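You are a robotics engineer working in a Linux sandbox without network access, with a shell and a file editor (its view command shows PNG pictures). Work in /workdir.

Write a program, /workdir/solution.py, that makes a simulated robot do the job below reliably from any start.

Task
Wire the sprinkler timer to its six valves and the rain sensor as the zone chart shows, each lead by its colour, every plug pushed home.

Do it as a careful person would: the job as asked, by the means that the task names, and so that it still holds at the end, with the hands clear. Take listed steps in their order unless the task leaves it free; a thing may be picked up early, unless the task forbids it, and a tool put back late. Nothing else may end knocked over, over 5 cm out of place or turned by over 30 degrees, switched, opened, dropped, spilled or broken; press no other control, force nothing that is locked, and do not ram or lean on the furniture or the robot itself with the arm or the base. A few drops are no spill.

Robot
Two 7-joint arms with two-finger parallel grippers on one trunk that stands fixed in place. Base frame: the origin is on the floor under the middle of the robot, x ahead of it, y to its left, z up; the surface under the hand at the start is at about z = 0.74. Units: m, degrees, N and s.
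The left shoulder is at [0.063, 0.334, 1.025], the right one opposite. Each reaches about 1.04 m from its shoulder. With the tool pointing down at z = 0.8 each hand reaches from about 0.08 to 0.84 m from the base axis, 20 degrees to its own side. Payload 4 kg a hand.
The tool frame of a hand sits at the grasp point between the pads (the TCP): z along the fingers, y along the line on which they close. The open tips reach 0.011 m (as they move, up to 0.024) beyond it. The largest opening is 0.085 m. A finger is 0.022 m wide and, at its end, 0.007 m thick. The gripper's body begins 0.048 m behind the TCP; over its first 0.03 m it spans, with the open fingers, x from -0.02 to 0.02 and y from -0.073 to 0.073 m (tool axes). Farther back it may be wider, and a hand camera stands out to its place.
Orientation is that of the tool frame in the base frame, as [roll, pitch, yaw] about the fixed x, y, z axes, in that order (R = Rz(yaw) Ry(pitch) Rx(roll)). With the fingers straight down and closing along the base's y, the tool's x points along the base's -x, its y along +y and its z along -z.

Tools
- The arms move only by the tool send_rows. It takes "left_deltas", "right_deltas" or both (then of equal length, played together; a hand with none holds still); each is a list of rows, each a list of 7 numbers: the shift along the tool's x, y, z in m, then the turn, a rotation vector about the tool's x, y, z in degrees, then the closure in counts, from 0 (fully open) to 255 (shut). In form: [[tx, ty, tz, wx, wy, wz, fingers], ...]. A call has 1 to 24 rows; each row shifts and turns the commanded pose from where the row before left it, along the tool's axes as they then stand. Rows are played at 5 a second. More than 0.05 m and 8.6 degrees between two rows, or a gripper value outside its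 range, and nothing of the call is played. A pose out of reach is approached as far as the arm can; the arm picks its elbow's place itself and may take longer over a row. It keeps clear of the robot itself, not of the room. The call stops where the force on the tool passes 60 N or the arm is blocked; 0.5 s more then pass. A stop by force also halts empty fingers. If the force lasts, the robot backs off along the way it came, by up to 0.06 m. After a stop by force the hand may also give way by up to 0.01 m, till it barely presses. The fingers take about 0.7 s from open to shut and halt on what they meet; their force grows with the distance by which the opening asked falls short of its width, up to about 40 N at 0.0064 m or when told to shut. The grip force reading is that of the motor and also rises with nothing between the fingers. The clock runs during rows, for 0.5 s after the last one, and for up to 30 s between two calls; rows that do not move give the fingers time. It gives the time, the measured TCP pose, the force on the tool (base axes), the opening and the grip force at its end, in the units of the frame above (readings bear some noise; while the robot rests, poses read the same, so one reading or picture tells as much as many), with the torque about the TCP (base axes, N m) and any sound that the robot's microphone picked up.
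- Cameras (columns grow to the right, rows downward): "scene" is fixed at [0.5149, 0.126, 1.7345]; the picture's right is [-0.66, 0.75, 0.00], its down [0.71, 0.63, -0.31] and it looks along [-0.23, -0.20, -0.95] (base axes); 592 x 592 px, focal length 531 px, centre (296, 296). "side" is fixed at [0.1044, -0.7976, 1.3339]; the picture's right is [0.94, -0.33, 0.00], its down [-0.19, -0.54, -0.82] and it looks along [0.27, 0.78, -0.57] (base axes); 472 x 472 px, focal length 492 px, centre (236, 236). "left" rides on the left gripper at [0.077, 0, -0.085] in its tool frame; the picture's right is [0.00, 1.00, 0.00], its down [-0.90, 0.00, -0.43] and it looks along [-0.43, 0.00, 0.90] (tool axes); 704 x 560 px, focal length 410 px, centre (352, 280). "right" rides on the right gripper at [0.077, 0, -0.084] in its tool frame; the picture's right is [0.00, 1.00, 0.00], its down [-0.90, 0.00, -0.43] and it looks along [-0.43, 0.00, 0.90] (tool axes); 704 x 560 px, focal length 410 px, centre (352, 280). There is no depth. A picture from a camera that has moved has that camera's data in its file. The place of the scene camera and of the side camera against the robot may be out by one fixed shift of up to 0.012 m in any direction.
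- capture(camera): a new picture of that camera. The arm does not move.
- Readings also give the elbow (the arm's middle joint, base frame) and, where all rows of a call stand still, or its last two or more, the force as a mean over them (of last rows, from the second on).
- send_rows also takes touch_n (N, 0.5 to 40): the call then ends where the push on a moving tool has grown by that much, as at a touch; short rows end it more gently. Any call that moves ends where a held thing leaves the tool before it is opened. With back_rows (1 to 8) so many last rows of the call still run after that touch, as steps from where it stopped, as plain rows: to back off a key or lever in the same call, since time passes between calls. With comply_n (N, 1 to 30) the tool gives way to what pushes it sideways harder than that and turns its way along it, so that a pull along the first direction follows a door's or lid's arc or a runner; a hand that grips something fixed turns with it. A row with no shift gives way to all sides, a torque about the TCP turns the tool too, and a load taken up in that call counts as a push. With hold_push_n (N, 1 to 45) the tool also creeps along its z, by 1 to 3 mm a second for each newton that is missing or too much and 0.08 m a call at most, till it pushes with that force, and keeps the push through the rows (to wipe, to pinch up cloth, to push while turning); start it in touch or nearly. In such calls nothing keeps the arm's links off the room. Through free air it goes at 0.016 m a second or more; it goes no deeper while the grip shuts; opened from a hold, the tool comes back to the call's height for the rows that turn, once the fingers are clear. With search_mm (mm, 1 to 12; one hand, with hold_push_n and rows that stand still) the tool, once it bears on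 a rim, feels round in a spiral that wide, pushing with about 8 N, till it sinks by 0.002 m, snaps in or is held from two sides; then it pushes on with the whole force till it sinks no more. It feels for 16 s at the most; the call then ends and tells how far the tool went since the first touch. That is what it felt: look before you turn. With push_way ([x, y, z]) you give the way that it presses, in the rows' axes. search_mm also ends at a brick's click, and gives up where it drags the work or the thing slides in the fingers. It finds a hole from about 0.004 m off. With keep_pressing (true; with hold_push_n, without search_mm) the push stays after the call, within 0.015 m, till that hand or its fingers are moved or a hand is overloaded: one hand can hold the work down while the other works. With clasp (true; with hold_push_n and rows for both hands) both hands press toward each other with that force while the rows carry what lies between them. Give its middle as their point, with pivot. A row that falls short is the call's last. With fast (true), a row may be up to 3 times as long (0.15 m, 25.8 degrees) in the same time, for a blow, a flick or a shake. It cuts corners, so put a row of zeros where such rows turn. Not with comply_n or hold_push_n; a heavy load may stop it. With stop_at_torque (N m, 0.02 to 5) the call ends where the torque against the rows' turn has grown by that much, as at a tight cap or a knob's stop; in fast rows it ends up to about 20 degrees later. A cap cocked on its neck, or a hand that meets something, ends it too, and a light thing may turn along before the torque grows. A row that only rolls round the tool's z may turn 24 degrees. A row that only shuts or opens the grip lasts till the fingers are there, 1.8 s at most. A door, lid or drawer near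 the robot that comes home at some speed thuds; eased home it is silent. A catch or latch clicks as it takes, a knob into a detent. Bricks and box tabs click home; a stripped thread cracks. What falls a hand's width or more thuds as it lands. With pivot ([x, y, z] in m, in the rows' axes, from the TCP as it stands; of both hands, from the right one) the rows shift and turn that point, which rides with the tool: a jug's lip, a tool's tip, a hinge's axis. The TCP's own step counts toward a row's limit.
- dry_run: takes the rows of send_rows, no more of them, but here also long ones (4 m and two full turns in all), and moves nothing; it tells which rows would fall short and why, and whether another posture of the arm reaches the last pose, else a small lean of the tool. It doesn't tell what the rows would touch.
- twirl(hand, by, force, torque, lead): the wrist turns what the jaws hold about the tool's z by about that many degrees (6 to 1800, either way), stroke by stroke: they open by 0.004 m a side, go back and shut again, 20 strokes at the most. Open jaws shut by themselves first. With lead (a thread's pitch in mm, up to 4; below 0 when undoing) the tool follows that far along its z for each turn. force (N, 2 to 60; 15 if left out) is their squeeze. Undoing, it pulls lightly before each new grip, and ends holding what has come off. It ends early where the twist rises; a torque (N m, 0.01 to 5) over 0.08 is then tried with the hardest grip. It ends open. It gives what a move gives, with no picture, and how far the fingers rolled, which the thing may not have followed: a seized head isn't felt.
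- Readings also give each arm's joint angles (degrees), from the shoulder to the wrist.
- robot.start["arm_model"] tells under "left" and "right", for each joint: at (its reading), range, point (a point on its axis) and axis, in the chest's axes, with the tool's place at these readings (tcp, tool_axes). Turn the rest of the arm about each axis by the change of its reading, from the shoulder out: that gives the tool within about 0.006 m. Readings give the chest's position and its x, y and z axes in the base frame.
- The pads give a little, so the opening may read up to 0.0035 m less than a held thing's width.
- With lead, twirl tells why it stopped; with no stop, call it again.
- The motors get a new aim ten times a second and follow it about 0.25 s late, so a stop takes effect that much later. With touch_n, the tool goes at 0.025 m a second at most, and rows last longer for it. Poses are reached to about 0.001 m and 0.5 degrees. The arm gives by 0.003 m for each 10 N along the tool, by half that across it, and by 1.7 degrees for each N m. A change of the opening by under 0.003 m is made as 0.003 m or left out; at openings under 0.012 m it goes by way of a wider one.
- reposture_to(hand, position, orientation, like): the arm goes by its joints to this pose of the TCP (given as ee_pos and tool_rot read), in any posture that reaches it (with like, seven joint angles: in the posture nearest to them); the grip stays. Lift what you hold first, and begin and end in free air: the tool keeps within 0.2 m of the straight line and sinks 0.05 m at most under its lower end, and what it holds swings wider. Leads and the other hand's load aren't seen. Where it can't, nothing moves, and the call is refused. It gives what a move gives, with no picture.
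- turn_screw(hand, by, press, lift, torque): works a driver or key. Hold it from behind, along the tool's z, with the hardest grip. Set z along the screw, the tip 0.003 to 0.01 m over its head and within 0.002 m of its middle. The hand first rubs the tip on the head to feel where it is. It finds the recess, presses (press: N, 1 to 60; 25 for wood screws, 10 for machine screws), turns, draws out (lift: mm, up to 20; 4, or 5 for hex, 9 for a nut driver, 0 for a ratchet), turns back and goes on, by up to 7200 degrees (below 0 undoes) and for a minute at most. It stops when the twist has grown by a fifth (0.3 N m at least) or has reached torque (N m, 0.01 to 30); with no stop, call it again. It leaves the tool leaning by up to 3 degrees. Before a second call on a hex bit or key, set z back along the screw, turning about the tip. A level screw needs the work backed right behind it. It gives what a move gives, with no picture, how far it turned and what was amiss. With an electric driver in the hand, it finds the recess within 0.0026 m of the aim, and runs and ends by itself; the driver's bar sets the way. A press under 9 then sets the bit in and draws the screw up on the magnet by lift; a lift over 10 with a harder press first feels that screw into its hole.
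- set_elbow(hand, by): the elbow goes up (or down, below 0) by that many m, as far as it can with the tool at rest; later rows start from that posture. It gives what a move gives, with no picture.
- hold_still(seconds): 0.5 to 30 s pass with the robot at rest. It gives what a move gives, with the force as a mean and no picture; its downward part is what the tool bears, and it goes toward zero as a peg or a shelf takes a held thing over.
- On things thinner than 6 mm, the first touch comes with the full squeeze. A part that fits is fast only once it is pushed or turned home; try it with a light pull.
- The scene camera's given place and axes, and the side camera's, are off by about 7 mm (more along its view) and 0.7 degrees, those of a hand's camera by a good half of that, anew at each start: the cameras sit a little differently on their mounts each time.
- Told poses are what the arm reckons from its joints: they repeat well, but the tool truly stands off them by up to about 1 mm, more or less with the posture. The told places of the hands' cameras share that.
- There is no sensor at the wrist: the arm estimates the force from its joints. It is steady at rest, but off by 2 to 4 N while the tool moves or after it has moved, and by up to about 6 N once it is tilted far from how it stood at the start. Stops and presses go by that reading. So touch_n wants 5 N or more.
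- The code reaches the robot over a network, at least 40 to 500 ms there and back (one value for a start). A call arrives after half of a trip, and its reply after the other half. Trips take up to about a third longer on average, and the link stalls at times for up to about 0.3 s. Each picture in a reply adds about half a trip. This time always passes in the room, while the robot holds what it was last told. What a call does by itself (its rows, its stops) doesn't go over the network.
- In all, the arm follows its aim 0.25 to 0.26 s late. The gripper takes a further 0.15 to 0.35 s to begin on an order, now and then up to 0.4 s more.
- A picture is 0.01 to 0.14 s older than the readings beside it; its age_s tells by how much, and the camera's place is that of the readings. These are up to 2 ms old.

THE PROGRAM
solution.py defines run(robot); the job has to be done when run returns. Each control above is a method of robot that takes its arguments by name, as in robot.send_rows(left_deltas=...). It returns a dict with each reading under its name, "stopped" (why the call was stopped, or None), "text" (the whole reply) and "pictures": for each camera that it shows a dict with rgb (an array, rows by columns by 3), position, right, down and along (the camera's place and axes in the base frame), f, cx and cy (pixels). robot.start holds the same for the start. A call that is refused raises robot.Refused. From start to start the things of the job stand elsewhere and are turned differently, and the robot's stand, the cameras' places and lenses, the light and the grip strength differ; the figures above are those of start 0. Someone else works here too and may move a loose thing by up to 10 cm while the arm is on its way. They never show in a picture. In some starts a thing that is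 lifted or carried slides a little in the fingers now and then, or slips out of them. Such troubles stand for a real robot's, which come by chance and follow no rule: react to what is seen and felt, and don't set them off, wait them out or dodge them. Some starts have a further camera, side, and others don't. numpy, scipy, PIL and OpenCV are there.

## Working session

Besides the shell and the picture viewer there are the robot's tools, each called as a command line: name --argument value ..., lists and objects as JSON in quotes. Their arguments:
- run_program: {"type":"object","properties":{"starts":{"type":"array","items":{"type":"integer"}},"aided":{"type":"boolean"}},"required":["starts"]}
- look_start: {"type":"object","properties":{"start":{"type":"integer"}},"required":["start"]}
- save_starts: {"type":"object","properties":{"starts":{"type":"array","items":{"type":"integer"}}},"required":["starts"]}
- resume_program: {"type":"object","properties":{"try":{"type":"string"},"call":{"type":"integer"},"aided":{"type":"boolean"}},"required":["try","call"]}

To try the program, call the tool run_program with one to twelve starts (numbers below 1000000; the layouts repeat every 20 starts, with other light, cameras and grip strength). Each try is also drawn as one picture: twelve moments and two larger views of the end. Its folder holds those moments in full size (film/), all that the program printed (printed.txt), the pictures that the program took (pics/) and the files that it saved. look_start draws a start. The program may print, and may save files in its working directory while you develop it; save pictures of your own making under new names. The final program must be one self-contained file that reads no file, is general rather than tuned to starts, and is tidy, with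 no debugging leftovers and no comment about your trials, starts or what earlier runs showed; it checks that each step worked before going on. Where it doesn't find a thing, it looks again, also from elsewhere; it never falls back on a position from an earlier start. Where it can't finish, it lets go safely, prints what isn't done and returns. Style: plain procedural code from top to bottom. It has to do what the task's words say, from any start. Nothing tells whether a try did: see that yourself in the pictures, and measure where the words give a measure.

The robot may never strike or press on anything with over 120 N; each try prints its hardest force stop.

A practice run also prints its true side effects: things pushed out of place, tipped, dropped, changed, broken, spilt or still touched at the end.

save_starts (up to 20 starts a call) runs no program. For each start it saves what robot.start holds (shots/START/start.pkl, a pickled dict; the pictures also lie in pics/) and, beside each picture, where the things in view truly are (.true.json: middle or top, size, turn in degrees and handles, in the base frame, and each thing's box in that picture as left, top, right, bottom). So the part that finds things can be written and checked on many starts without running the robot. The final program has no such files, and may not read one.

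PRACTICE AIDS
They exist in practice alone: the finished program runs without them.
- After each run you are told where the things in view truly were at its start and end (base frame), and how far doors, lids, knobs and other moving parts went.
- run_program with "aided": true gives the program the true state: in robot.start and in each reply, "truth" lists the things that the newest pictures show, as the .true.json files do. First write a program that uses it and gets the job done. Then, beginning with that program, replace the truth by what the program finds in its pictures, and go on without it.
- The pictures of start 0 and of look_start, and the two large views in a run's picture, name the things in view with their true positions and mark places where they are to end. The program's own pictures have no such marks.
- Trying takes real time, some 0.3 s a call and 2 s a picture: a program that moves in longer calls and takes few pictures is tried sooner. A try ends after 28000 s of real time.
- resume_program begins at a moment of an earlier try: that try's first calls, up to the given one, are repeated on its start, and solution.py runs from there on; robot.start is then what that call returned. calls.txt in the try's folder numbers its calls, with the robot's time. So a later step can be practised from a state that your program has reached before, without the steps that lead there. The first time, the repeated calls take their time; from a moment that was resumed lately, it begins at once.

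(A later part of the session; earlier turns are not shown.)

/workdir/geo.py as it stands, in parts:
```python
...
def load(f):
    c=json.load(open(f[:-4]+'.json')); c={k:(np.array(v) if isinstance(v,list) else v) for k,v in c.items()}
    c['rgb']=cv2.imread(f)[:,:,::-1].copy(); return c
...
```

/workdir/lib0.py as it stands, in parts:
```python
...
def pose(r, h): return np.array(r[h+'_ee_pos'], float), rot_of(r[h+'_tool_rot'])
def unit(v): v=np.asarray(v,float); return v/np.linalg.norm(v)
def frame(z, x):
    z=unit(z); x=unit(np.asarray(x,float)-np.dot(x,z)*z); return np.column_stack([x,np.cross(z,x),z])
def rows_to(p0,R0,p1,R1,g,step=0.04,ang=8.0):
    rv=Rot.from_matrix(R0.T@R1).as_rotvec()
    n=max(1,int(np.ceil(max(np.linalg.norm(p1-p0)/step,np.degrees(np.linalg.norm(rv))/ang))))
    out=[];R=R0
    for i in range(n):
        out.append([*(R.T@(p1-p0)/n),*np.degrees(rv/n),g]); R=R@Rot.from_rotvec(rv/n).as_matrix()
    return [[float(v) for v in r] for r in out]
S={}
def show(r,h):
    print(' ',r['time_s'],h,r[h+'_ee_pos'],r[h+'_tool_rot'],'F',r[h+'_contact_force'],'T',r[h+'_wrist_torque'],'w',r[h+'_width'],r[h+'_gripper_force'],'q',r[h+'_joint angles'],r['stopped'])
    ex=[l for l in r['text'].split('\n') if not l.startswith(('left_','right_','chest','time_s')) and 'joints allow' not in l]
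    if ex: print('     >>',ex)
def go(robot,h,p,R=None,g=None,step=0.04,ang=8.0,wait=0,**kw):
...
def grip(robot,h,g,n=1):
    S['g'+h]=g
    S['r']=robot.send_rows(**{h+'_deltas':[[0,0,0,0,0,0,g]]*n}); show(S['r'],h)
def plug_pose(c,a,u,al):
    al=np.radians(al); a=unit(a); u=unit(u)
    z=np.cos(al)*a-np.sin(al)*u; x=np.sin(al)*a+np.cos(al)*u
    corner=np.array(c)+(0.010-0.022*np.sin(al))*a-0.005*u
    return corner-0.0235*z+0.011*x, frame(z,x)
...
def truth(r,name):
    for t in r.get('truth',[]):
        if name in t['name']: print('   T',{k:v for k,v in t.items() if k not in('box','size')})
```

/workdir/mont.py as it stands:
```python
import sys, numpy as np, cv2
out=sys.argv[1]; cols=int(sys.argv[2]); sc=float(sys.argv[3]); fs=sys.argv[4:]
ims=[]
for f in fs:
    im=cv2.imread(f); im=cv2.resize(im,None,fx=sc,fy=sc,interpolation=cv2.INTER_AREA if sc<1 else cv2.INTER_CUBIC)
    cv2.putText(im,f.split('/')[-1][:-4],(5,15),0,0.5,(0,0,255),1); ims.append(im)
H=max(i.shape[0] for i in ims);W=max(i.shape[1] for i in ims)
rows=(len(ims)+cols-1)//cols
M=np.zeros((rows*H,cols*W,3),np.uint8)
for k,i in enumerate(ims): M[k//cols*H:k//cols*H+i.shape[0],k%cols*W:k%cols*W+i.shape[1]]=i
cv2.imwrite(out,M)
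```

View /workdir/tmp/a.png

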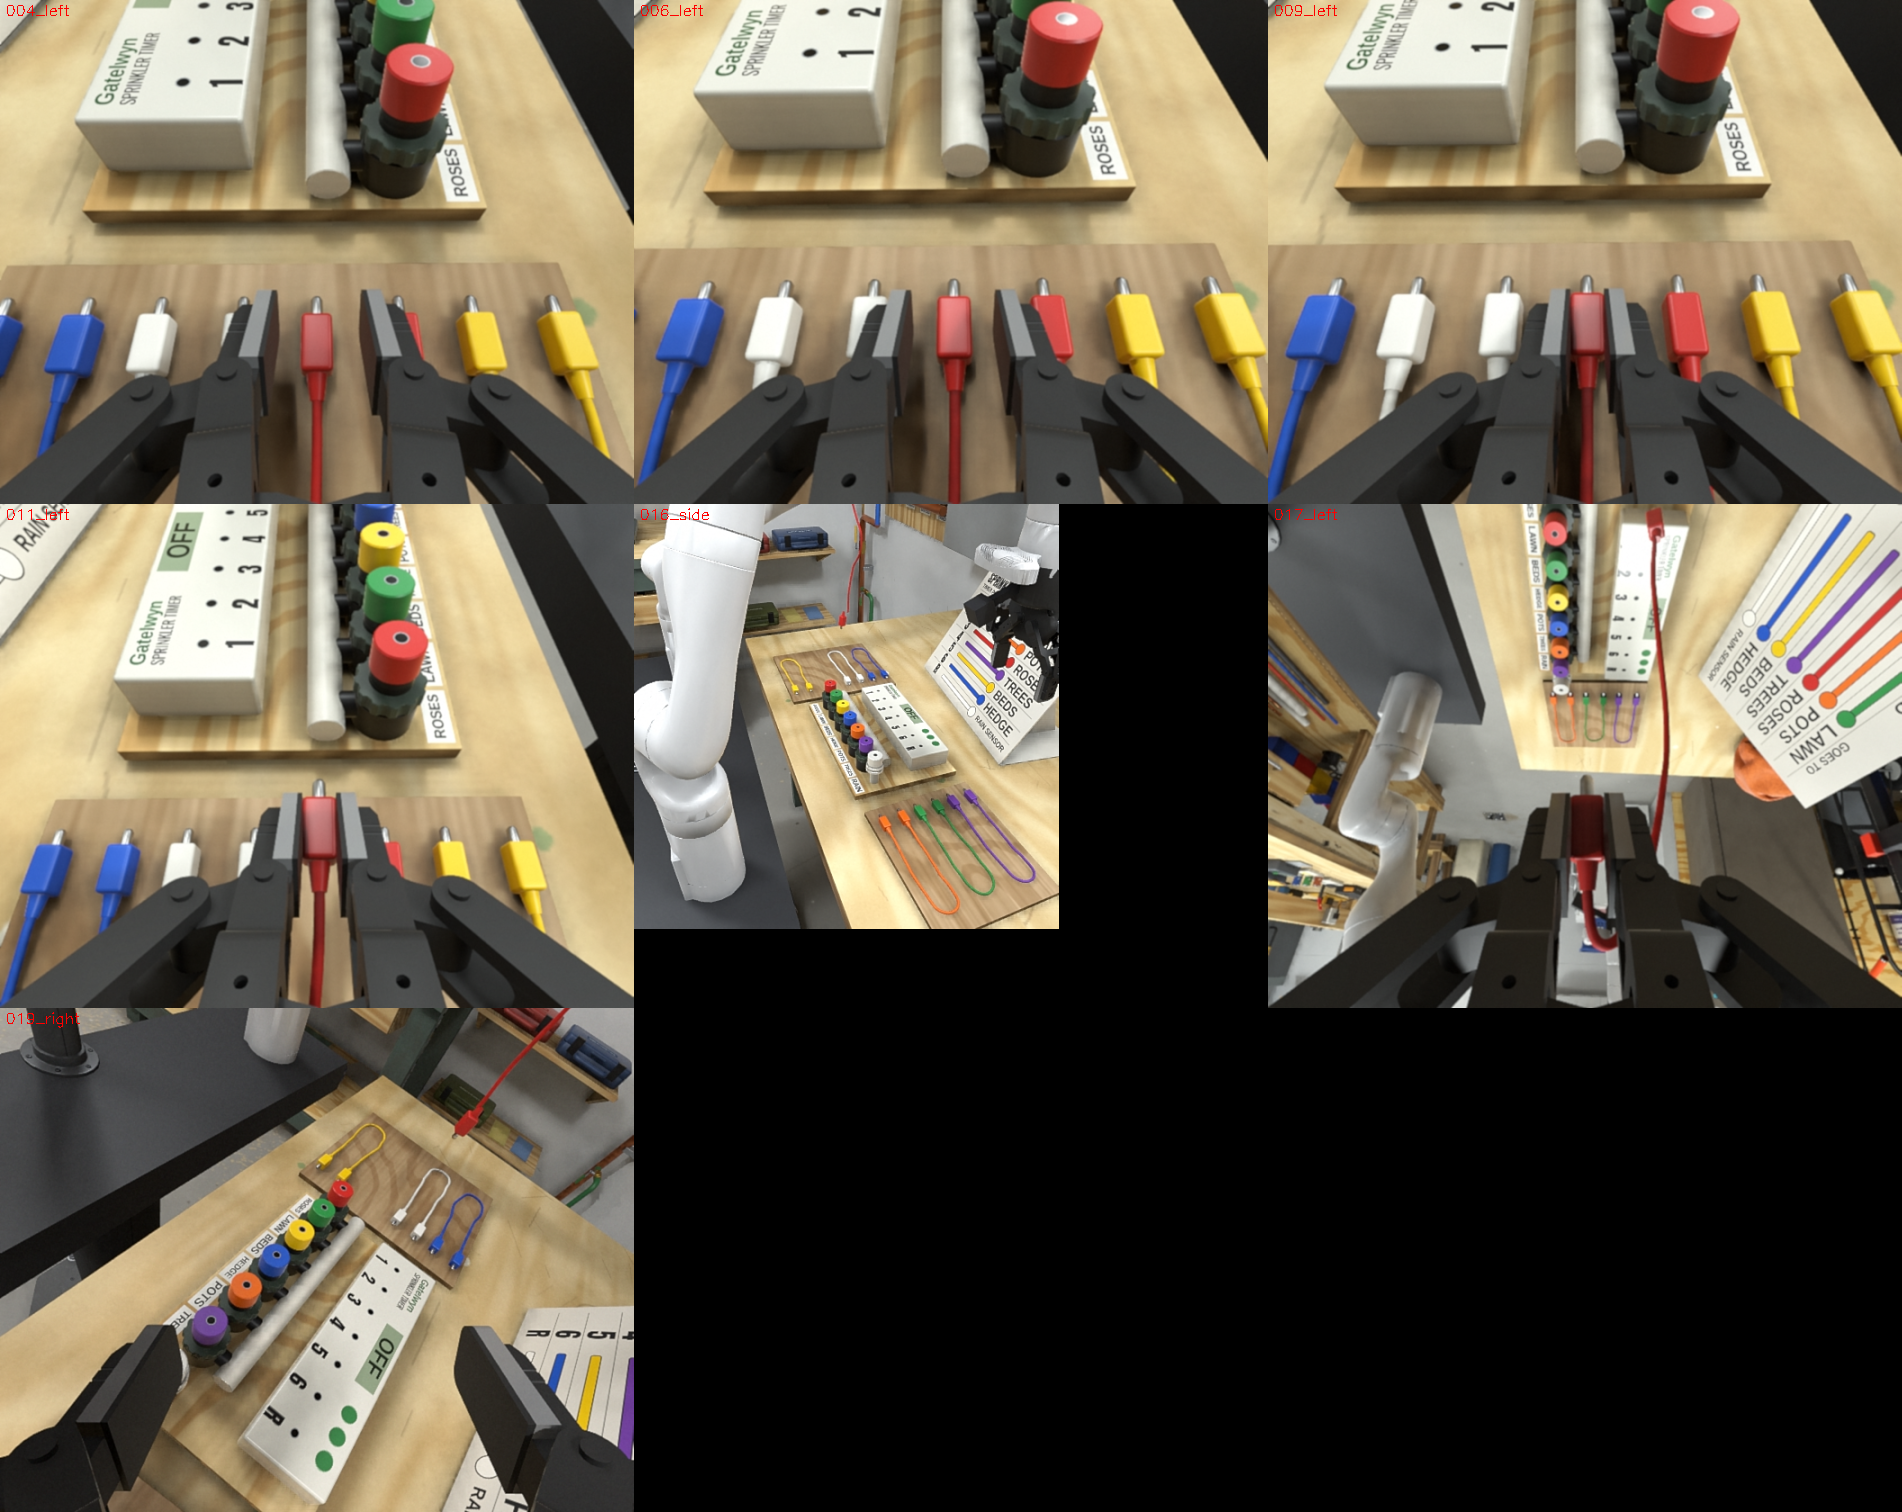

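```bash
cd /workdir; cat > kin.py <<'EOF'
import pickle, json, numpy as np
from lib0 import *
from scipy.optimize import least_squares
def rodr(a,t):
    K=np.array([[0,-a[2],a[1]],[a[2],0,-a[0]],[-a[1],a[0],0]]); return np.eye(3)+np.sin(t)*K+(1-np.cos(t))*K@K
def model(start,h):
    m=start['arm_model'][h]; c=np.array(start['chest position'])
    ax=np.array(m['axis']); ax/=np.linalg.norm(ax,axis=1)[:,None]
    return dict(at=np.radians(m['at']),lo=np.radians(np.array(m['range'])[:,0]),hi=np.radians(np.array(m['range'])[:,1]),pt=np.array(m['point'])+c,ax=ax,tcp=np.array(m['tcp'])+c,R=Rot.from_matrix(np.array(m['tool_axes']).T).as_matrix())
def fk(m,q):
    R=np.eye(3);t=np.zeros(3);P=[];A=[]
    for i in range(7):
        p=R@m['pt'][i]+t;a=R@m['ax'][i];P.append(p);A.append(a)
        Q=rodr(a,q[i]-m['at'][i]);R=Q@R;t=Q@(t-p)+p
    return R@m['tcp']+t,R@m['R'],np.array(P),np.array(A)
def ik(m,q,p,R,it=60,margin=np.radians(4),pull=0.0):
    q=q.copy();lo=m['lo']+margin;hi=m['hi']-margin
    for k in range(it):
        pp,RR,P,A=fk(m,q)
        e=np.r_[p-pp,0.3*Rot.from_matrix(R@RR.T).as_rotvec()]
        if np.linalg.norm(e)<2e-4: break
        J=np.vstack([np.cross(A,pp-P).T,0.3*A.T])
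        free=np.ones(7,bool)
        for _ in range(3):
            Jf=J*free
            dq=Jf.T@np.linalg.solve(Jf@Jf.T+1e-4*np.eye(6),e)
            bad=free&(((q>=hi-1e-6)&(dq>0))|((q<=lo+1e-6)&(dq<0)))
            if not bad.any(): break
            free&=~bad
        q=np.clip(q+dq*min(1,0.2/max(1e-9,np.abs(dq).max())),lo,hi)
    return q,np.linalg.norm(e)
def track(m,q,p1,R1,n=12):
    p0,R0,_,_=fk(m,q); rv=Rot.from_matrix(R0.T@R1).as_rotvec(); worst=0
    for i in range(1,n+1):
        q,e=ik(m,q,p0+(p1-p0)*i/n,R0@Rot.from_rotvec(rv*i/n).as_matrix()); worst=max(worst,e)
    return q,e,worst
EOF
cat > k1.py <<'EOF'
from kin import *
st=pickle.load(open('shots/0/start.pkl','rb'))
M={h:model(st,h) for h in('left','right')}
print(fk(M['left'],np.radians([-20.7, 68.5, -154.8, 81.4, 61.1, 117.3, 175.3]))[0],[0.4053, 0.1659, 1.21])
for h,sg,pts in (('left',1,[(0.234,0.097),(0.3,0.297),(0.54,0.297),(0.58,0.2),(0.47,0.09),(0.24,0.24)]),('right',-1,[(0.26,-0.385),(0.33,-0.174),(0.51,-0.166),(0.56,-0.266),(0.45,-0.385),(0.275,-0.224)])):
  for al in (35,45):
    for x,y in pts:
        p,R=plug_pose([x,y,0.7555],[0,-sg,0],[0,0,1],al)
        q,e,w=track(M[h],M[h]['at'],p,R)
        print(h,al,x,y,np.degrees(q).round(),round(e,4),round(w,4),'elbow',fk(M[h],q)[2][3].round(2))
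print('insert')
for h,sg in (('left',1),('right',-1)):
  for name,z,pts in (('valve',0.826,[(0.29,-0.28),(0.29,0.19),(0.40,-0.17),(0.40,0.1),(0.29,0)]),('timer',0.798,[(0.40,-0.25),(0.40,0.17),(0.51,-0.14),(0.51,0.08),(0.47,-0.2)])):
    for x,y in pts:
        s=''
        for ang in range(-180,181,30):
            # wrist direction: 0 = toward robot, + = own side
            q=M[h]['at']
            for a2 in np.linspace(0,ang,4):
                u=[-np.cos(np.radians(a2)),sg*np.sin(np.radians(a2)),0]
                p,R=plug_pose([x,y,z],[0,0,-1],u,35)
                q,e,w=track(M[h],q,p,R,5)
            s+=' %d:%s'%(ang,'ok(%d,%d)'%(np.degrees(q[5]),np.degrees(q[6])) if e<1e-3 else '--')
        print(h,name,x,y,s)
EOF
python3 k1.py
```

```text
[0.4053 0.1659 1.2103] [0.4053, 0.1659, 1.21]
left 35 0.234 0.097 [-50.  84. -50. 141. -55.  -3. 171.] 0.0459 0.0459 elbow [0.32 0.65 1.07]
left 35 0.3 0.297 [-54.  57. -13. 126. -37.  47. 171.] 0.0002 0.0002 elbow [0.26 0.62 1.26]
left 35 0.54 0.297 [-25.  62.   3.  87. -53.  74. 152.] 0.0 0.0 elbow [0.4  0.49 1.22]
left 35 0.58 0.2 [-17.  63.  -3.  86. -57.  66. 146.] 0.0 0.0 elbow [0.42 0.44 1.22]
left 35 0.47 0.09 [-13.  57. -13. 112. -72.  47. 163.] 0.0 0.0 elbow [0.4  0.42 1.25]
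left 35 0.24 0.24 [-75.  69. -39. 140.  -1.  20. 135.] 0.0001 0.0007 elbow [0.16 0.71 1.18]
left 45 0.234 0.097 [-40.  75. -59. 141. -73. -13. 171.] 0.0566 0.0566 elbow [0.36 0.6  1.14]
left 45 0.3 0.297 [-49.  49. -11. 132. -42.  39. 171.] 0.0 0.0 elbow [0.26 0.57 1.3 ]
left 45 0.54 0.297 [-20.  56.   4.  91. -50.  66. 148.] 0.0 0.0 elbow [0.39 0.46 1.26]
left 45 0.58 0.2 [-12.  57.  -1.  89. -53.  59. 140.] 0.0 0.0 elbow [0.4  0.41 1.25]
left 45 0.47 0.09 [ -8.  51. -12. 113. -69.  38. 154.] 0.0 0.0 elbow [0.38 0.38 1.29]
left 45 0.24 0.24 [-55.  54. -22. 141. -42.  25. 171.] 0.0213 0.0213 elbow [0.25 0.61 1.27]
right 35 0.26 -0.385 [ -25.   67.   48.  120.  -52.   89. -151.] 0.0 0.0 elbow [ 0.41 -0.5   1.18]
right 35 0.33 -0.174 [   6.   64.   39.  135.  -80.   86. -160.] 0.0 0.0 elbow [ 0.44 -0.3   1.21]
right 35 0.51 -0.166 [   8.   59.   32.  114.  -87.   84. -171.] 0.0863 0.0863 elbow [ 0.42 -0.29  1.24]
right 35 0.56 -0.266 [   4.   70.   48.  102.  -84.  102. -171.] 0.0984 0.0984 elbow [ 0.46 -0.31  1.17]
right 35 0.45 -0.385 [  -7.   76.   59.   98.  -73.  113. -171.] 0.0184 0.0184 elbow [ 0.47 -0.39  1.12]
right 35 0.275 -0.224 [  -7.   66.   40.  139.  -70.   82. -147.] 0.0 0.0 elbow [ 0.44 -0.39  1.19]
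right 45 0.26 -0.385 [ -20.   60.   51.  126.  -54.   80. -152.] 0.0 0.0 elbow [ 0.4  -0.47  1.23]
right 45 0.33 -0.174 [  20.   61.   52.  139.  -82.   87. -165.] 0.0 0.0 elbow [ 0.41 -0.21  1.22]
right 45 0.51 -0.166 [ -14.   52.   -6.  122.  -92.   42. -171.] 0.0798 0.0876 elbow [ 0.38 -0.42  1.28]
right 45 0.56 -0.266 [  15.   68.   60.  105.  -86.  102. -171.] 0.1101 0.1101 elbow [ 0.44 -0.24  1.18]
right 45 0.45 -0.385 [   1.   77.   70.  103.  -76.  113. -171.] 0.015 0.015 elbow [ 0.47 -0.33  1.11]
right 45 0.275 -0.224 [ -37.   50.   -8.  141.  -65.   35. -171.] 0.0088 0.0088 elbow [ 0.31 -0.53  1.3 ]
insert
left valve 0.29 -0.28  -180:-- -150:-- -120:-- -90:-- -60:-- -30:ok(94,65) 0:ok(60,74) 30:ok(31,85) 60:ok(6,102) 90:ok(17,152) 120:-- 150:ok(-73,111) 180:--
left valve 0.29 0.19  -180:ok(73,-51) -150:ok(83,-40) -120:ok(89,-29) -90:ok(100,-27) -60:ok(100,-18) -30:-- 0:-- 30:-- 60:-- 90:-- 120:-- 150:-- 180:--
left valve 0.4 -0.17  -180:-- -150:-- -120:-- -90:-- -60:ok(101,54) -30:ok(69,66) 0:ok(41,76) 30:ok(12,84) 60:ok(-21,102) 90:ok(-45,114) 120:ok(-67,123) 150:ok(-88,130) 180:--
left valve 0.4 0.1  -180:ok(92,-1) -150:ok(94,12) -120:ok(87,27) -90:ok(74,40) -60:ok(56,48) -30:ok(35,50) 0:ok(16,17) 30:-- 60:ok(46,120) 90:-- 120:-- 150:-- 180:--
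left valve 0.29 0  -180:ok(83,-14) -150:ok(90,-2) -120:ok(90,11) -90:ok(83,25) -60:ok(70,35) -30:ok(53,41) 0:ok(34,39) 30:-- 60:-- 90:ok(38,140) 120:-- 150:-- 180:--
left timer 0.4 -0.25  -180:-- -150:-- -120:-- -90:-- -60:-- -30:ok(82,70) 0:ok(48,81) 30:ok(19,92) 60:ok(0,112) 90:ok(28,171) 120:-- 150:ok(-85,113) 180:--
left timer 0.4 0.17  -180:ok(94,-59) -150:ok(104,-40) -120:ok(109,-24) -90:ok(109,-11) -60:ok(108,0) -30:ok(110,11) 0:-- 30:-- 60:-- 90:-- 120:-- 150:-- 180:--
left timer 0.51 -0.14  -180:-- -150:-- -120:-- -90:-- -60:ok(102,64) -30:ok(61,76) 0:ok(31,87) 30:ok(3,101) 60:ok(-9,105) 90:ok(-37,105) 120:ok(-65,112) 150:ok(-99,119) 180:--
left timer 0.51 0.08  -180:ok(108,-10) -150:ok(113,9) -120:ok(102,33) -90:ok(81,51) -60:ok(56,64) -30:ok(28,73) 0:ok(-7,84) 30:ok(-42,112) 60:ok(-63,132) 90:ok(-77,143) 120:ok(-90,152) 150:ok(-101,161) 180:ok(-109,171)
left timer 0.47 -0.2  -180:-- -150:-- -120:-- -90:-- -60:-- -30:ok(72,74) 0:ok(40,85) 30:ok(11,99) 60:ok(2,122) 90:-- 120:ok(-60,107) 150:ok(-95,113) 180:--
right valve 0.29 -0.28  -180:-- -150:-- -120:-- -90:-- -60:-- -30:-- 0:-- 30:-- 60:-- 90:ok(40,-23) 120:ok(52,-24) 150:ok(61,-24) 180:ok(68,-17)
right valve 0.29 0.19  -180:-- -150:-- -120:-- -90:-- -60:ok(-102,-136) -30:ok(-75,-123) 0:ok(-50,-114) 30:ok(66,-162) 60:ok(78,-112) 90:ok(71,-68) 120:ok(89,-49) 150:ok(102,-37) 180:ok(113,-29)
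right valve 0.4 -0.17  -180:-- -150:-- -120:-- -90:-- -60:-- -30:-- 0:-- 30:-- 60:-- 90:ok(-49,25) 120:ok(-73,59) 150:ok(-93,85) 180:ok(-108,108)
right valve 0.4 0.1  -180:-- -150:-- -120:-- -90:ok(-110,-147) -60:ok(-85,-130) -30:ok(-60,-119) 0:-- 30:ok(59,-132) 60:ok(78,-86) 90:ok(95,-57) 120:ok(107,-40) 150:ok(113,-28) 180:ok(113,-22)
right valve 0.29 0  -180:-- -150:-- -120:-- -90:-- -60:-- -30:-- 0:-- 30:-- 60:-- 90:ok(112,-34) 120:ok(112,-14) 150:ok(112,-1) 180:ok(113,10)
right timer 0.4 -0.25  -180:-- -150:-- -120:-- -90:-- -60:-- -30:-- 0:-- 30:-- 60:ok(-39,-16) 90:ok(-56,39) 120:ok(-78,69) 150:ok(-96,93) 180:ok(-108,114)
right timer 0.4 0.17  -180:-- -150:-- -120:-- -90:-- -60:ok(-99,-129) -30:ok(-68,-118) 0:-- 30:ok(54,-145) 60:ok(59,-91) 90:ok(80,-64) 120:ok(95,-49) 150:ok(107,-40) 180:ok(113,-48)
right timer 0.51 -0.14  -180:-- -150:-- -120:ok(-93,-152) -90:ok(-74,-135) -60:ok(-52,-126) -30:ok(-26,-125) 0:ok(-20,-168) 30:ok(-22,-167) 60:ok(0,-159) 90:ok(40,-130) 120:ok(70,-101) 150:ok(94,-74) 180:ok(111,-46)
right timer 0.51 0.08  -180:-- -150:-- -120:-- -90:-- -60:ok(-84,-122) -30:ok(-56,-114) 0:-- 30:ok(59,-121) 60:ok(80,-82) 90:ok(97,-59) 120:ok(108,-45) 150:ok(113,-39) 180:--
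right timer 0.47 -0.2  -180:-- -150:-- -120:ok(-88,-171) -90:ok(-92,-171) -60:ok(-102,-166) -30:ok(-96,-152) 0:-- 30:-- 60:ok(-39,-20) 90:ok(-57,37) 120:ok(-79,71) 150:ok(-99,98) 180:ok(-113,123)
```

```bash
cd /workdir; cat >> lib0.py <<'EOF'
def go2(robot,tg,step=0.04,ang=8.0,wait=0,**kw):
    rows={}
    n=1
    for h,(p,R) in tg.items():
        p0,R0=pose(S['r'],h); n=max(n,len(rows_to(p0,R0,np.array(p,float),R,0,step,ang)))
    for h,(p1,R1) in tg.items():
        p0,R0=pose(S['r'],h); rv=Rot.from_matrix(R0.T@R1).as_rotvec(); R=R0; out=[]; g=S.get('g'+h,0)
        for i in range(n):
            out.append([float(v) for v in [*(R.T@(np.array(p1)-p0)/n),*np.degrees(rv/n),g]]); R=R@Rot.from_rotvec(rv/n).as_matrix()
        rows[h]=out+[[0,0,0,0,0,0,g]]*wait
    for i in range(0,n+wait,24):
        S['r']=robot.send_rows(**{h+'_deltas':rows[h][i:i+24] for h in rows},**kw)
    for h in tg: show(S['r'],h); print('      err',(pose(S['r'],h)[0]-tg[h][0])*1000)
def poseA(c,a,n):
    a=unit(a);n=unit(n); return np.array(c)+0.014*a+0.0185*n, frame(-n,a)
def poseB(c,a,n):
    a=unit(a);n=unit(n); return np.array(c)-0.0225*a, frame(a,n)
EOF
cat > e3.py <<'EOF'
def run(robot):
    S['r']=robot.start
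    Z=np.array([0,0,1.])
    c=np.array([0.405,0.138,0.7555])
    p,R=poseA(c,[0,-1,0],Z)
    S['gleft']=175;S['gright']=140
    H=np.array([0.43,0.20,0.88]); a=unit([0,1,-1]); n=unit([0,1,1])
    pb,Rb=poseB(H,a,n)
    go2(robot,{'left':(p+0.1*Z,R),'right':(np.array([0.45,-0.2,1.0]),frame(-Z,[0,1,0]))})
    go(robot,'left',p+0.02*Z,R,wait=1); robot.capture(camera='left')
    go(robot,'left',p,R,step=0.007,wait=1)
    grip(robot,'left',255); r=robot.capture(camera='left'); truth(r,'red plug')
    go(robot,'left',p+0.05*Z,R,step=0.02)
    go(robot,'left',*poseA(H-0.02*Z,[1,0,0],Z))
    go(robot,'left',*poseA(H,[0,1,0],Z))
    go(robot,'left',*poseA(H,a,n),wait=1); r=robot.capture(camera='left'); truth(r,'red plug')
    go(robot,'right',pb-0.1*a,Rb)
    go(robot,'right',pb-0.03*a+0.01*n,Rb,wait=1); robot.capture(camera='right')
    go(robot,'right',pb,Rb,step=0.01,wait=1); robot.capture(camera='right'); robot.capture(camera='left'); robot.capture(camera='scene')
    grip(robot,'right',255); show(S['r'],'left')
    grip(robot,'left',175); r=robot.capture(camera='right'); truth(r,'red plug')
    go(robot,'left',poseA(H,a,n)[0]+0.05*n+0.03*a,step=0.02); r=robot.capture(camera='right'); truth(r,'red plug')
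    robot.capture(camera='left')
EOF
cat lib0.py e3.py > solution.py
```

```text
(no output)
```

run_program --starts '[0]' --aided true

```text
start 0: the program ran to its end; ended at 33 s after 26 calls; force stops 0; side effects: none; picture: runs/004_start0/film.png
truly, at the start (base frame, m): orange lead middle [0.365, -0.431, 0.752]; orange plug middle [0.342, -0.331, 0.755], turned -159.0 degrees; orange plug middle [0.378, -0.33, 0.755], turned -51.0 degrees; yellow lead middle [0.319, 0.238, 0.752]; yellow plug middle [0.301, 0.138, 0.755], turned -106.0 degrees; yellow plug middle [0.337, 0.138, 0.755], turned -66.0 degrees; red lead middle [0.387, 0.239, 0.752]; red plug middle [0.369, 0.138, 0.755], turned -49.0 degrees; red plug middle [0.405, 0.138, 0.755], turned -82.0 degrees; white lead middle [0.454, 0.239, 0.752]; white plug middle [0.437, 0.138, 0.755], turned -72.0 degrees; white plug middle [0.473, 0.139, 0.755], turned -30.0 degrees; green lead middle [0.433, -0.427, 0.752]; green plug middle [0.41, -0.328, 0.755], turned -74.0 degrees; green plug middle [0.446, -0.326, 0.755], turned 5.0 degrees; blue lead middle [0.523, 0.239, 0.752]
truly, at the end (base frame, m): orange lead middle [0.365, -0.431, 0.752]; orange plug middle [0.342, -0.331, 0.755], turned -159.0 degrees; orange plug middle [0.378, -0.33, 0.755], turned -51.0 degrees; yellow lead middle [0.318, 0.238, 0.752]; yellow plug middle [0.301, 0.138, 0.755], turned 131.0 degrees; yellow plug middle [0.337, 0.138, 0.755], turned 46.0 degrees; red lead middle [0.416, 0.106, 0.757]; red plug middle [0.528, 0.077, 0.746], turned -95.0 degrees; red plug middle [0.448, 0.218, 0.756], turned -15.0 degrees; white lead middle [0.455, 0.239, 0.752]; white plug middle [0.438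, 0.139, 0.755], turned -57.0 degrees; white plug middle [0.473, 0.139, 0.755], turned -7.0 degrees; green lead middle [0.433, -0.427, 0.752]; green plug middle [0.41, -0.328, 0.755], turned -74.0 degrees; green plug middle [0.446, -0.326, 0.755], turned 5.0 degrees; blue lead middle [0.523, 0.239, 0.752]
0.3, 0.1] T [0.25, 0.08, -0.09] w 0.0131 39.6 q [13.7, 39.7, 44.5, 118.5, -65.3, 81.4, -18.6] None
      err [-0.3   -0.381 -0.182]
   T {'name': 'red plug', 'centre': [0.531, 0.075, 0.751], 'yaw': -90.0, 'tilt': 66, 'foot_top_z': [0.736, 0.766]}
   T {'name': 'red plug', 'centre': [0.429, 0.198, 0.881], 'yaw': 90.0, 'tilt': 45, 'foot_top_z': [0.861, 0.901]}
  20.5 right [0.4656, -0.2739, 1.0176] [180.0, -0.2, 126.1] F [-1.0, 0.3, 2.3] T [0.04, -0.05, 0.06] w 0.0389 0.0 q [51.2, 66.5, 122.7, 95.1, -60.2, 117.5, -175.7] None
     >> ['right hand out of reach, approached as far as the arm can: row 1 (row 1: joint 6, 7 at its end (1 is at the shoulder); short by 0.038 m and 6.0 degrees)']
      err [  35.6    -387.2794   50.9794]
  21.6 right [0.4643, -0.2726, 1.0165] [179.4, -0.2, 126.1] F [0.1, -0.9, 1.5] T [0.18, 0.06, 0.04] w 0.0389 0.0 q [51.6, 66.4, 122.9, 95.8, -60.4, 117.3, -175.5] None
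     >> ['right hand out of reach, approached as far as the arm can: row 1 (row 1: joint 6, 7 at its end (1 is at the shoulder); short by 0.036 m and 5.0 degrees)']
      err [  34.3    -442.548    92.3058]
  25.5 right [0.4599, -0.2652, 1.0085] [178.7, -1.1, 126.1] F [0.6, -0.5, 0.3] T [0.12, 0.09, -0.09] w 0.0389 0.0 q [52.5, 66.8, 122.5, 97.7, -60.8, 117.2, -175.2] None
      err [  29.9    -449.2901  112.5901]
  28.5 right [0.4599, -0.2652, 1.0085] [178.7, -1.1, 126.1] F [0.6, -0.6, 0.2] T [0.14, 0.11, -0.1] w 0.0 32.2 q [52.5, 66.8, 122.5, 97.7, -60.8, 117.2, -175.2] None
  28.5 left [0.4297, 0.2225, 0.8831] [179.7, 45.0, 89.7] F [0.4, -0.4, 0.0] T [0.19, 0.12, 0.03] w 0.0131 39.8 q [13.8, 39.6, 44.5, 118.5, -65.3, 81.3, -18.7] None
  30.0 left [0.4297, 0.2225, 0.8831] [179.7, 45.0, 89.7] F [0.4, -0.5, 0.3] T [0.19, 0.12, 0.02] w 0.0269 0.0 q [13.8, 39.6, 44.5, 118.5, -65.3, 81.3, -18.7] None
     >> ['heard: thud']
   T {'name': 'red plug', 'centre': [0.528, 0.077, 0.746], 'yaw': -95.0, 'tilt': 90, 'foot_top_z': [0.74, 0.753]}
   T {'name': 'red plug', 'centre': [0.448, 0.218, 0.756], 'yaw': -15.0, 'tilt': 88, 'foot_top_z': [0.749, 0.763]}
  32.0 left [0.4299, 0.2802, 0.8967] [179.6, 45.0, 89.7] F [-0.1, -0.5, -0.8] T [0.09, -0.06, -0.01] w 0.0269 0.0 q [6.3, 39.8, 45.8, 114.1, -59.4, 86.0, -17.2] None
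      err [-0.1     0.6505 -0.6241]
   T {'name': 'red plug', 'centre': [0.528, 0.077, 0.746], 'yaw': -95.0, 'tilt': 90, 'foot_top_z': [0.74, 0.753]}
   T {'name': 'red plug', 'centre': [0.448, 0.218, 0.756], 'yaw': -15.0, 'tilt': 88, 'foot_top_z': [0.749, 0.763]}
```

```bash
cd /workdir; D=$(ls -d runs/* | tail -1); cut -c1-250 $D/printed.txt; python3 mont.py tmp/a.png 3 0.9 $(ls $D/pics/*.png | grep -v 000_ | tail -9)
```

```text
  2.4 left [0.395, 0.0879, 0.9337] [-180.0, 0.1, -120.0] F [0.0, 0.3, -0.2] T [-0.07, 0.15, -0.1] w 0.0269 0.0 q [40.4, 21.0, 6.2, 102.7, -2.6, 56.4, 86.8] None
     >> ['right hand out of reach, approached as far as the arm can: row 8 (row 8: joint 6, 7 at its end (1 is at the shoulder); short by 0.014 m and 6.0 degrees)']
      err [-10.  -36.1  59.7]
  2.4 right [0.4673, -0.2751, 1.018] [179.9, 0.5, 126.1] F [1.1, -0.7, 2.2] T [0.15, 0.19, 0.02] w 0.0389 0.2 q [51.3, 66.7, 123.1, 95.1, -60.4, 117.2, -175.6] None
     >> ['right hand out of reach, approached as far as the arm can: row 8 (row 8: joint 6, 7 at its end (1 is at the shoulder); short by 0.014 m and 6.0 degrees)']
      err [ 17.3 -75.1  18. ]
  4.2 left [0.4054, 0.1242, 0.7937] [179.7, 0.1, -89.8] F [0.5, 0.8, -0.6] T [-0.03, 0.24, 0.01] w 0.0269 0.0 q [38.6, 34.7, 11.3, 114.1, -12.1, 32.6, 70.8] None
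      err [ 0.4  0.2 -0.3]
  6.4 left [0.4046, 0.1235, 0.7739] [-179.9, -0.3, -89.9] F [0.2, 1.5, 0.3] T [-0.07, 0.18, -0.01] w 0.0269 0.1 q [37.6, 37.0, 9.9, 115.4, -13.0, 28.4, 71.6] None
      err [-0.4 -0.5 -0.1]
  8.1 left [0.4046, 0.1235, 0.7741] [-179.9, -0.3, -90.4] F [0.4, 1.2, 0.9] T [0.0, 0.28, -0.05] w 0.0131 40.2 q [37.5, 37.0, 9.7, 115.3, -12.8, 28.4, 71.9] None
   T {'name': 'red plug', 'centre': [0.369, 0.138, 0.755], 'yaw': 45.0, 'tilt': 90, 'foot_top_z': [0.749, 0.762]}
   T {'name': 'red plug', 'centre': [0.404, 0.139, 0.756], 'yaw': -153.0, 'tilt': 90, 'foot_top_z': [0.749, 0.762]}
  10.2 left [0.4045, 0.1241, 0.8244] [-179.8, 0.3, -89.8] F [1.1, 2.3, -3.4] T [-0.27, 0.32, -0.15] w 0.0131 39.7 q [39.8, 30.8, 12.3, 113.2, -9.8, 37.0, 68.5] None
      err [-0.5  0.1  0.4]
  13.5 left [0.4444, 0.1993, 0.8778] [180.0, 0.3, -0.2] F [0.0, 0.8, -1.4] T [-0.12, 0.2, -0.2] w 0.0131 40.1 q [47.2, 29.1, 40.4, 109.4, -24.1, 50.5, 5.7] None
      err [ 0.4 -0.7 -0.7]
  16.8 left [0.4298, 0.2147, 0.8988] [179.8, 0.1, 90.2] F [0.6, 1.9, -1.2] T [-0.3, 0.46, -0.17] w 0.0131 40.3 q [63.0, 33.8, 67.9, 112.2, -37.0, 59.3, -68.4] None
      err [-0.2  0.7  0.3]
  18.9 left [0.4297, 0.2226, 0.883] [179.7, 45.1, 89.8] F [0.5, -0.3, 0.1] T [0.25, 0.08, -0.09] w 0.0131 39.6 q [13.7, 39.7, 44.5, 118.5, -65.3, 81.4, -18.6] None
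      err [-0.3   -0.381 -0.182]
   T {'name': 'red plug', 'centre': [0.531, 0.075, 0.751], 'yaw': -90.0, 'tilt': 66, 'foot_top_z': [0.736, 0.766]}
   T {'name': 'red plug', 'centre': [0.429, 0.198, 0.881], 'yaw': 90.0, 'tilt': 45, 'foot_top_z': [0.861, 0.901]}
  20.5 right [0.4656, -0.2739, 1.0176] [180.0, -0.2, 126.1] F [-1.0, 0.3, 2.3] T [0.04, -0.05, 0.06] w 0.0389 0.0 q [51.2, 66.5, 122.7, 95.1, -60.2, 117.5, -175.7] None
     >> ['right hand out of reach, approached as far as the arm can: row 1 (row 1: joint 6, 7 at its end (1 is at the shoulder); short by 0.038 m and 6.0 degrees)']
      err [  35.6    -387.2794   50.9794]
  21.6 right [0.4643, -0.2726, 1.0165] [179.4, -0.2, 126.1] F [0.1, -0.9, 1.5] T [0.18, 0.06, 0.04] w 0.0389 0.0 q [51.6, 66.4, 122.9, 95.8, -60.4, 117.3, -175.5] None
     >> ['right hand out of reach, approached as far as the arm can: row 1 (row 1: joint 6, 7 at its end (1 is at the shoulder); short by 0.036 m and 5.0 degrees)']
      err [  34.3    -442.548    92.3058]
  25.5 right [0.4599, -0.2652, 1.0085] [178.7, -1.1, 126.1] F [0.6, -0.5, 0.3] T [0.12, 0.09, -0.09] w 0.0389 0.0 q [52.5, 66.8, 122.5, 97.7, -60.8, 117.2, -175.2] None
      err [  29.9    -449.2901  112.5901]
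  28.5 right [0.4599, -0.2652, 1.0085] [178.7, -1.1, 126.1] F [0.6, -0.6, 0.2] T [0.14, 0.11, -0.1] w 0.0 32.2 q [52.5, 66.8, 122.5, 97.7, -60.8, 117.2, -175.2] None
  28.5 left [0.4297, 0.2225, 0.8831] [179.7, 45.0, 89.7] F [0.4, -0.4, 0.0] T [0.19, 0.12, 0.03] w 0.0131 39.8 q [13.8, 39.6, 44.5, 118.5, -65.3, 81.3, -18.7] None
  30.0 left [0.4297, 0.2225, 0.8831] [179.7, 45.0, 89.7] F [0.4, -0.5, 0.3] T [0.19, 0.12, 0.02] w 0.0269 0.0 q [13.8, 39.6, 44.5, 118.5, -65.3, 81.3, -18.7] None
     >> ['heard: thud']
   T {'name': 'red plug', 'centre': [0.528, 0.077, 0.746], 'yaw': -95.0, 'tilt': 90, 'foot_top_z': [0.74, 0.753]}
   T {'name': 'red plug', 'centre': [0.448, 0.218, 0.756], 'yaw': -15.0, 'tilt': 88, 'foot_top_z': [0.749, 0.763]}
  32.0 left [0.4299, 0.2802, 0.8967] [179.6, 45.0, 89.7] F [-0.1, -0.5, -0.8] T [0.09, -0.06, -0.01] w 0.0269 0.0 q [6.3, 39.8, 45.8, 114.1, -59.4, 86.0, -17.2] None
      err [-0.1     0.6505 -0.6241]
   T {'name': 'red plug', 'centre': [0.528, 0.077, 0.746], 'yaw': -95.0, 'tilt': 90, 'foot_top_z': [0.74, 0.753]}
   T {'name': 'red plug', 'centre': [0.448, 0.218, 0.756], 'yaw': -15.0, 'tilt': 88, 'foot_top_z': [0.749, 0.763]}
```

View /workdir/tmp/a.png

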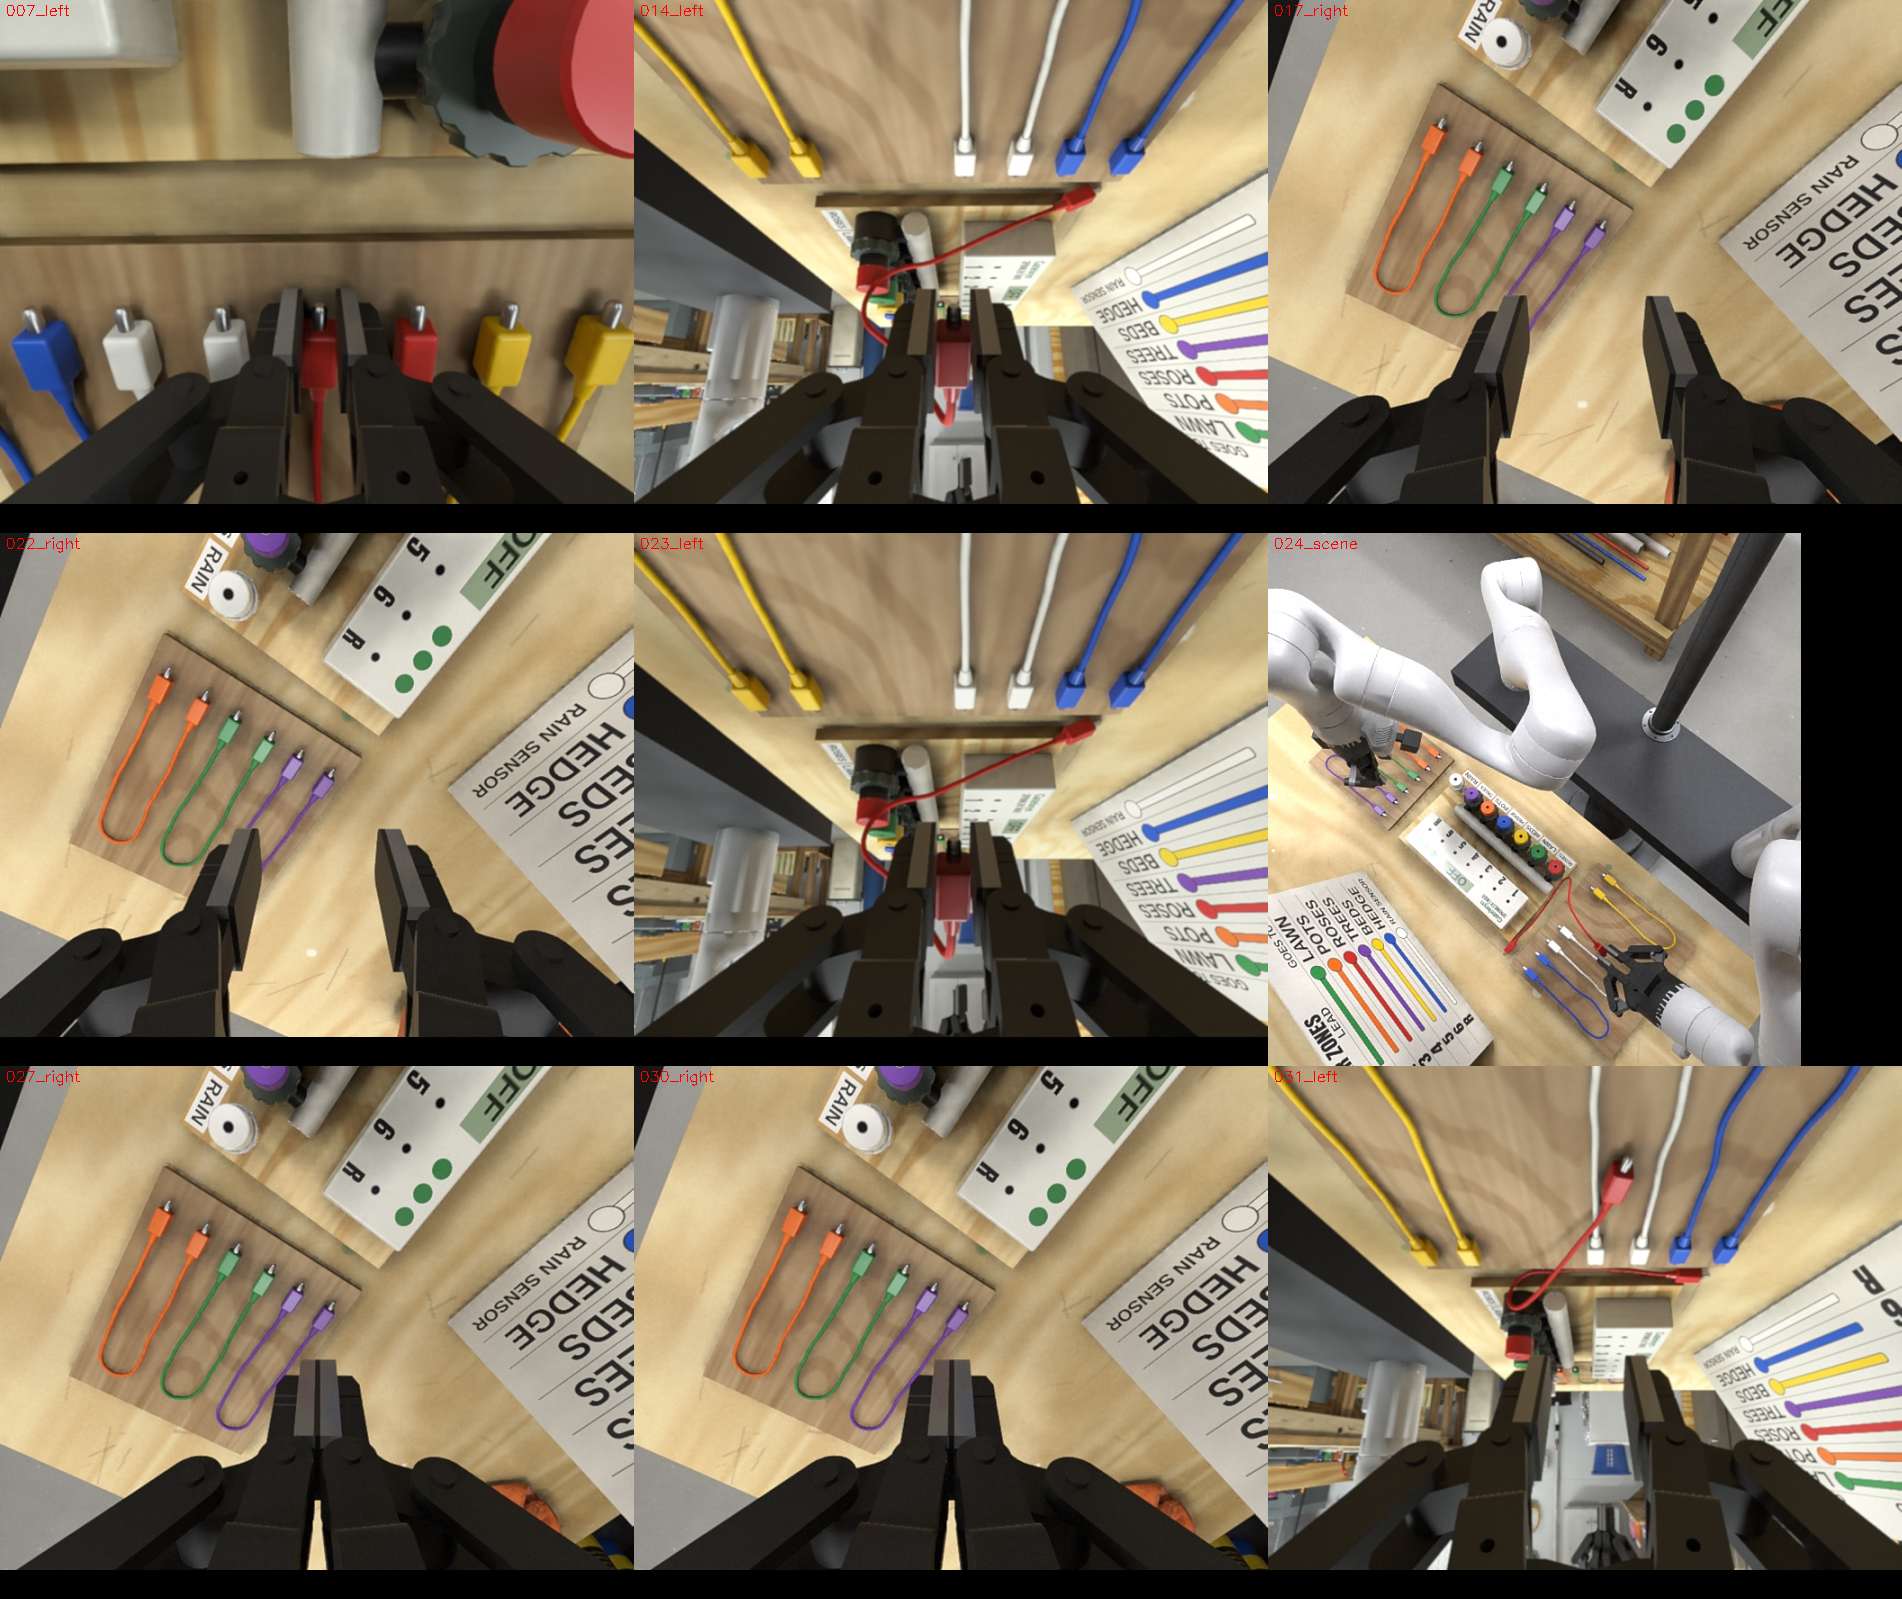

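```bash
cd /workdir; cat > k2.py <<'EOF'
from kin import *
st=pickle.load(open('shots/0/start.pkl','rb'))
M={h:model(st,h) for h in('left','right')}
seq=[[39.8, 30.8, 12.3, 113.2, -9.8, 37.0, 68.5],[47.2, 29.1, 40.4, 109.4, -24.1, 50.5, 5.7],[63.0, 33.8, 67.9, 112.2, -37.0, 59.3, -68.4],[13.7, 39.7, 44.5, 118.5, -65.3, 81.4, -18.6]]
seq2=[[40.0, 19.4, -6.8, 81.6, 2.3, 79.1, 133.1],[43.7, 38.8, -7.0, 59.7, 4.5, 81.8, 130.2],[39.8, 34.0, -6.8, 87.7, 4.4, 58.3, 132.2],[51.2, 48.0, -5.5, 60.5, 4.4, 71.9, 123.6],[40.6, 49.0, -6.5, 62.3, 5.3, 69.1, 133.2],[19.8, 26.2, -8.0, 107.3, 4.7, 46.7, 149.9]]
for sq in (seq,seq2):
  for a,b in zip(sq,sq[1:]):
    p,R,_,_=fk(M['left'],np.radians(b))
    q,e,w=track(M['left'],np.radians(a),p,R,30)
    print(np.degrees(q).round(1),b)
for h in M:
    p,R,P,A=fk(M[h],np.zeros(7)); print(h,p,R,P,A)
EOF
python3 k2.py
```

```text
[ 46.8  29.   39.8 109.4 -23.8  50.4   5.4] [47.2, 29.1, 40.4, 109.4, -24.1, 50.5, 5.7]
[ 63.   33.8  67.8 112.2 -37.   59.3 -68.4] [63.0, 33.8, 67.9, 112.2, -37.0, 59.3, -68.4]
[ 13.8  39.8  44.7 118.5 -65.4  81.6 -18.5] [13.7, 39.7, 44.5, 118.5, -65.3, 81.4, -18.6]
[ 44.2  38.7  -5.9  59.8   3.8  81.8 130.7] [43.7, 38.8, -7.0, 59.7, 4.5, 81.8, 130.2]
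[ 39.5  34.   -7.3  87.7   4.7  58.3 131.9] [39.8, 34.0, -6.8, 87.7, 4.4, 58.3, 132.2]
[ 51.   48.   -5.9  60.5   4.7  71.9 123.4] [51.2, 48.0, -5.5, 60.5, 4.4, 71.9, 123.6]
[ 41.   48.9  -5.6  62.3   4.6  69.1 133.6] [40.6, 49.0, -6.5, 62.3, 5.3, 69.1, 133.2]
[ 19.9  26.2  -7.9 107.3   4.6  46.7 149.9] [19.8, 26.2, -8.0, 107.3, 4.7, 46.7, 149.9]
left [0.0597 0.3286 2.0695] [[-1.      0.     -0.0001]
 [-0.     -1.      0.0001]
 [-0.0001  0.0001  1.    ]] [[0.0598 0.3298 0.8965]
 [0.0598 0.3352 1.0249]
 [0.0598 0.3416 1.2353]
 [0.0598 0.3352 1.4456]
 [0.0597 0.3288 1.6541]
 [0.0597 0.3287 1.76  ]
 [0.0597 0.3285 1.9274]] [[ 0.      0.     -1.    ]
 [ 0.0001  1.      0.    ]
 [-0.0001  0.      1.    ]
 [ 0.      1.     -0.    ]
 [-0.0001  0.0001  1.    ]
 [ 0.      1.     -0.    ]
 [-0.0001  0.0001  1.    ]]
right [ 0.0598 -0.3289  2.0696] [[-1.     -0.0001 -0.    ]
 [ 0.0001 -1.     -0.    ]
 [-0.     -0.      1.    ]] [[ 0.0598 -0.3302  0.8965]
 [ 0.0598 -0.3356  1.0249]
 [ 0.0598 -0.3419  1.2352]
 [ 0.0598 -0.3355  1.4457]
 [ 0.0599 -0.3292  1.6542]
 [ 0.0599 -0.329   1.7601]
 [ 0.0599 -0.3289  1.9276]] [[ 0.      0.      1.    ]
 [ 0.0001  1.      0.    ]
 [-0.0001  0.     -1.    ]
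 [ 0.0001  1.      0.    ]
 [-0.      0.     -1.    ]
 [ 0.0001  1.      0.    ]
 [ 0.      0.     -1.    ]]
```

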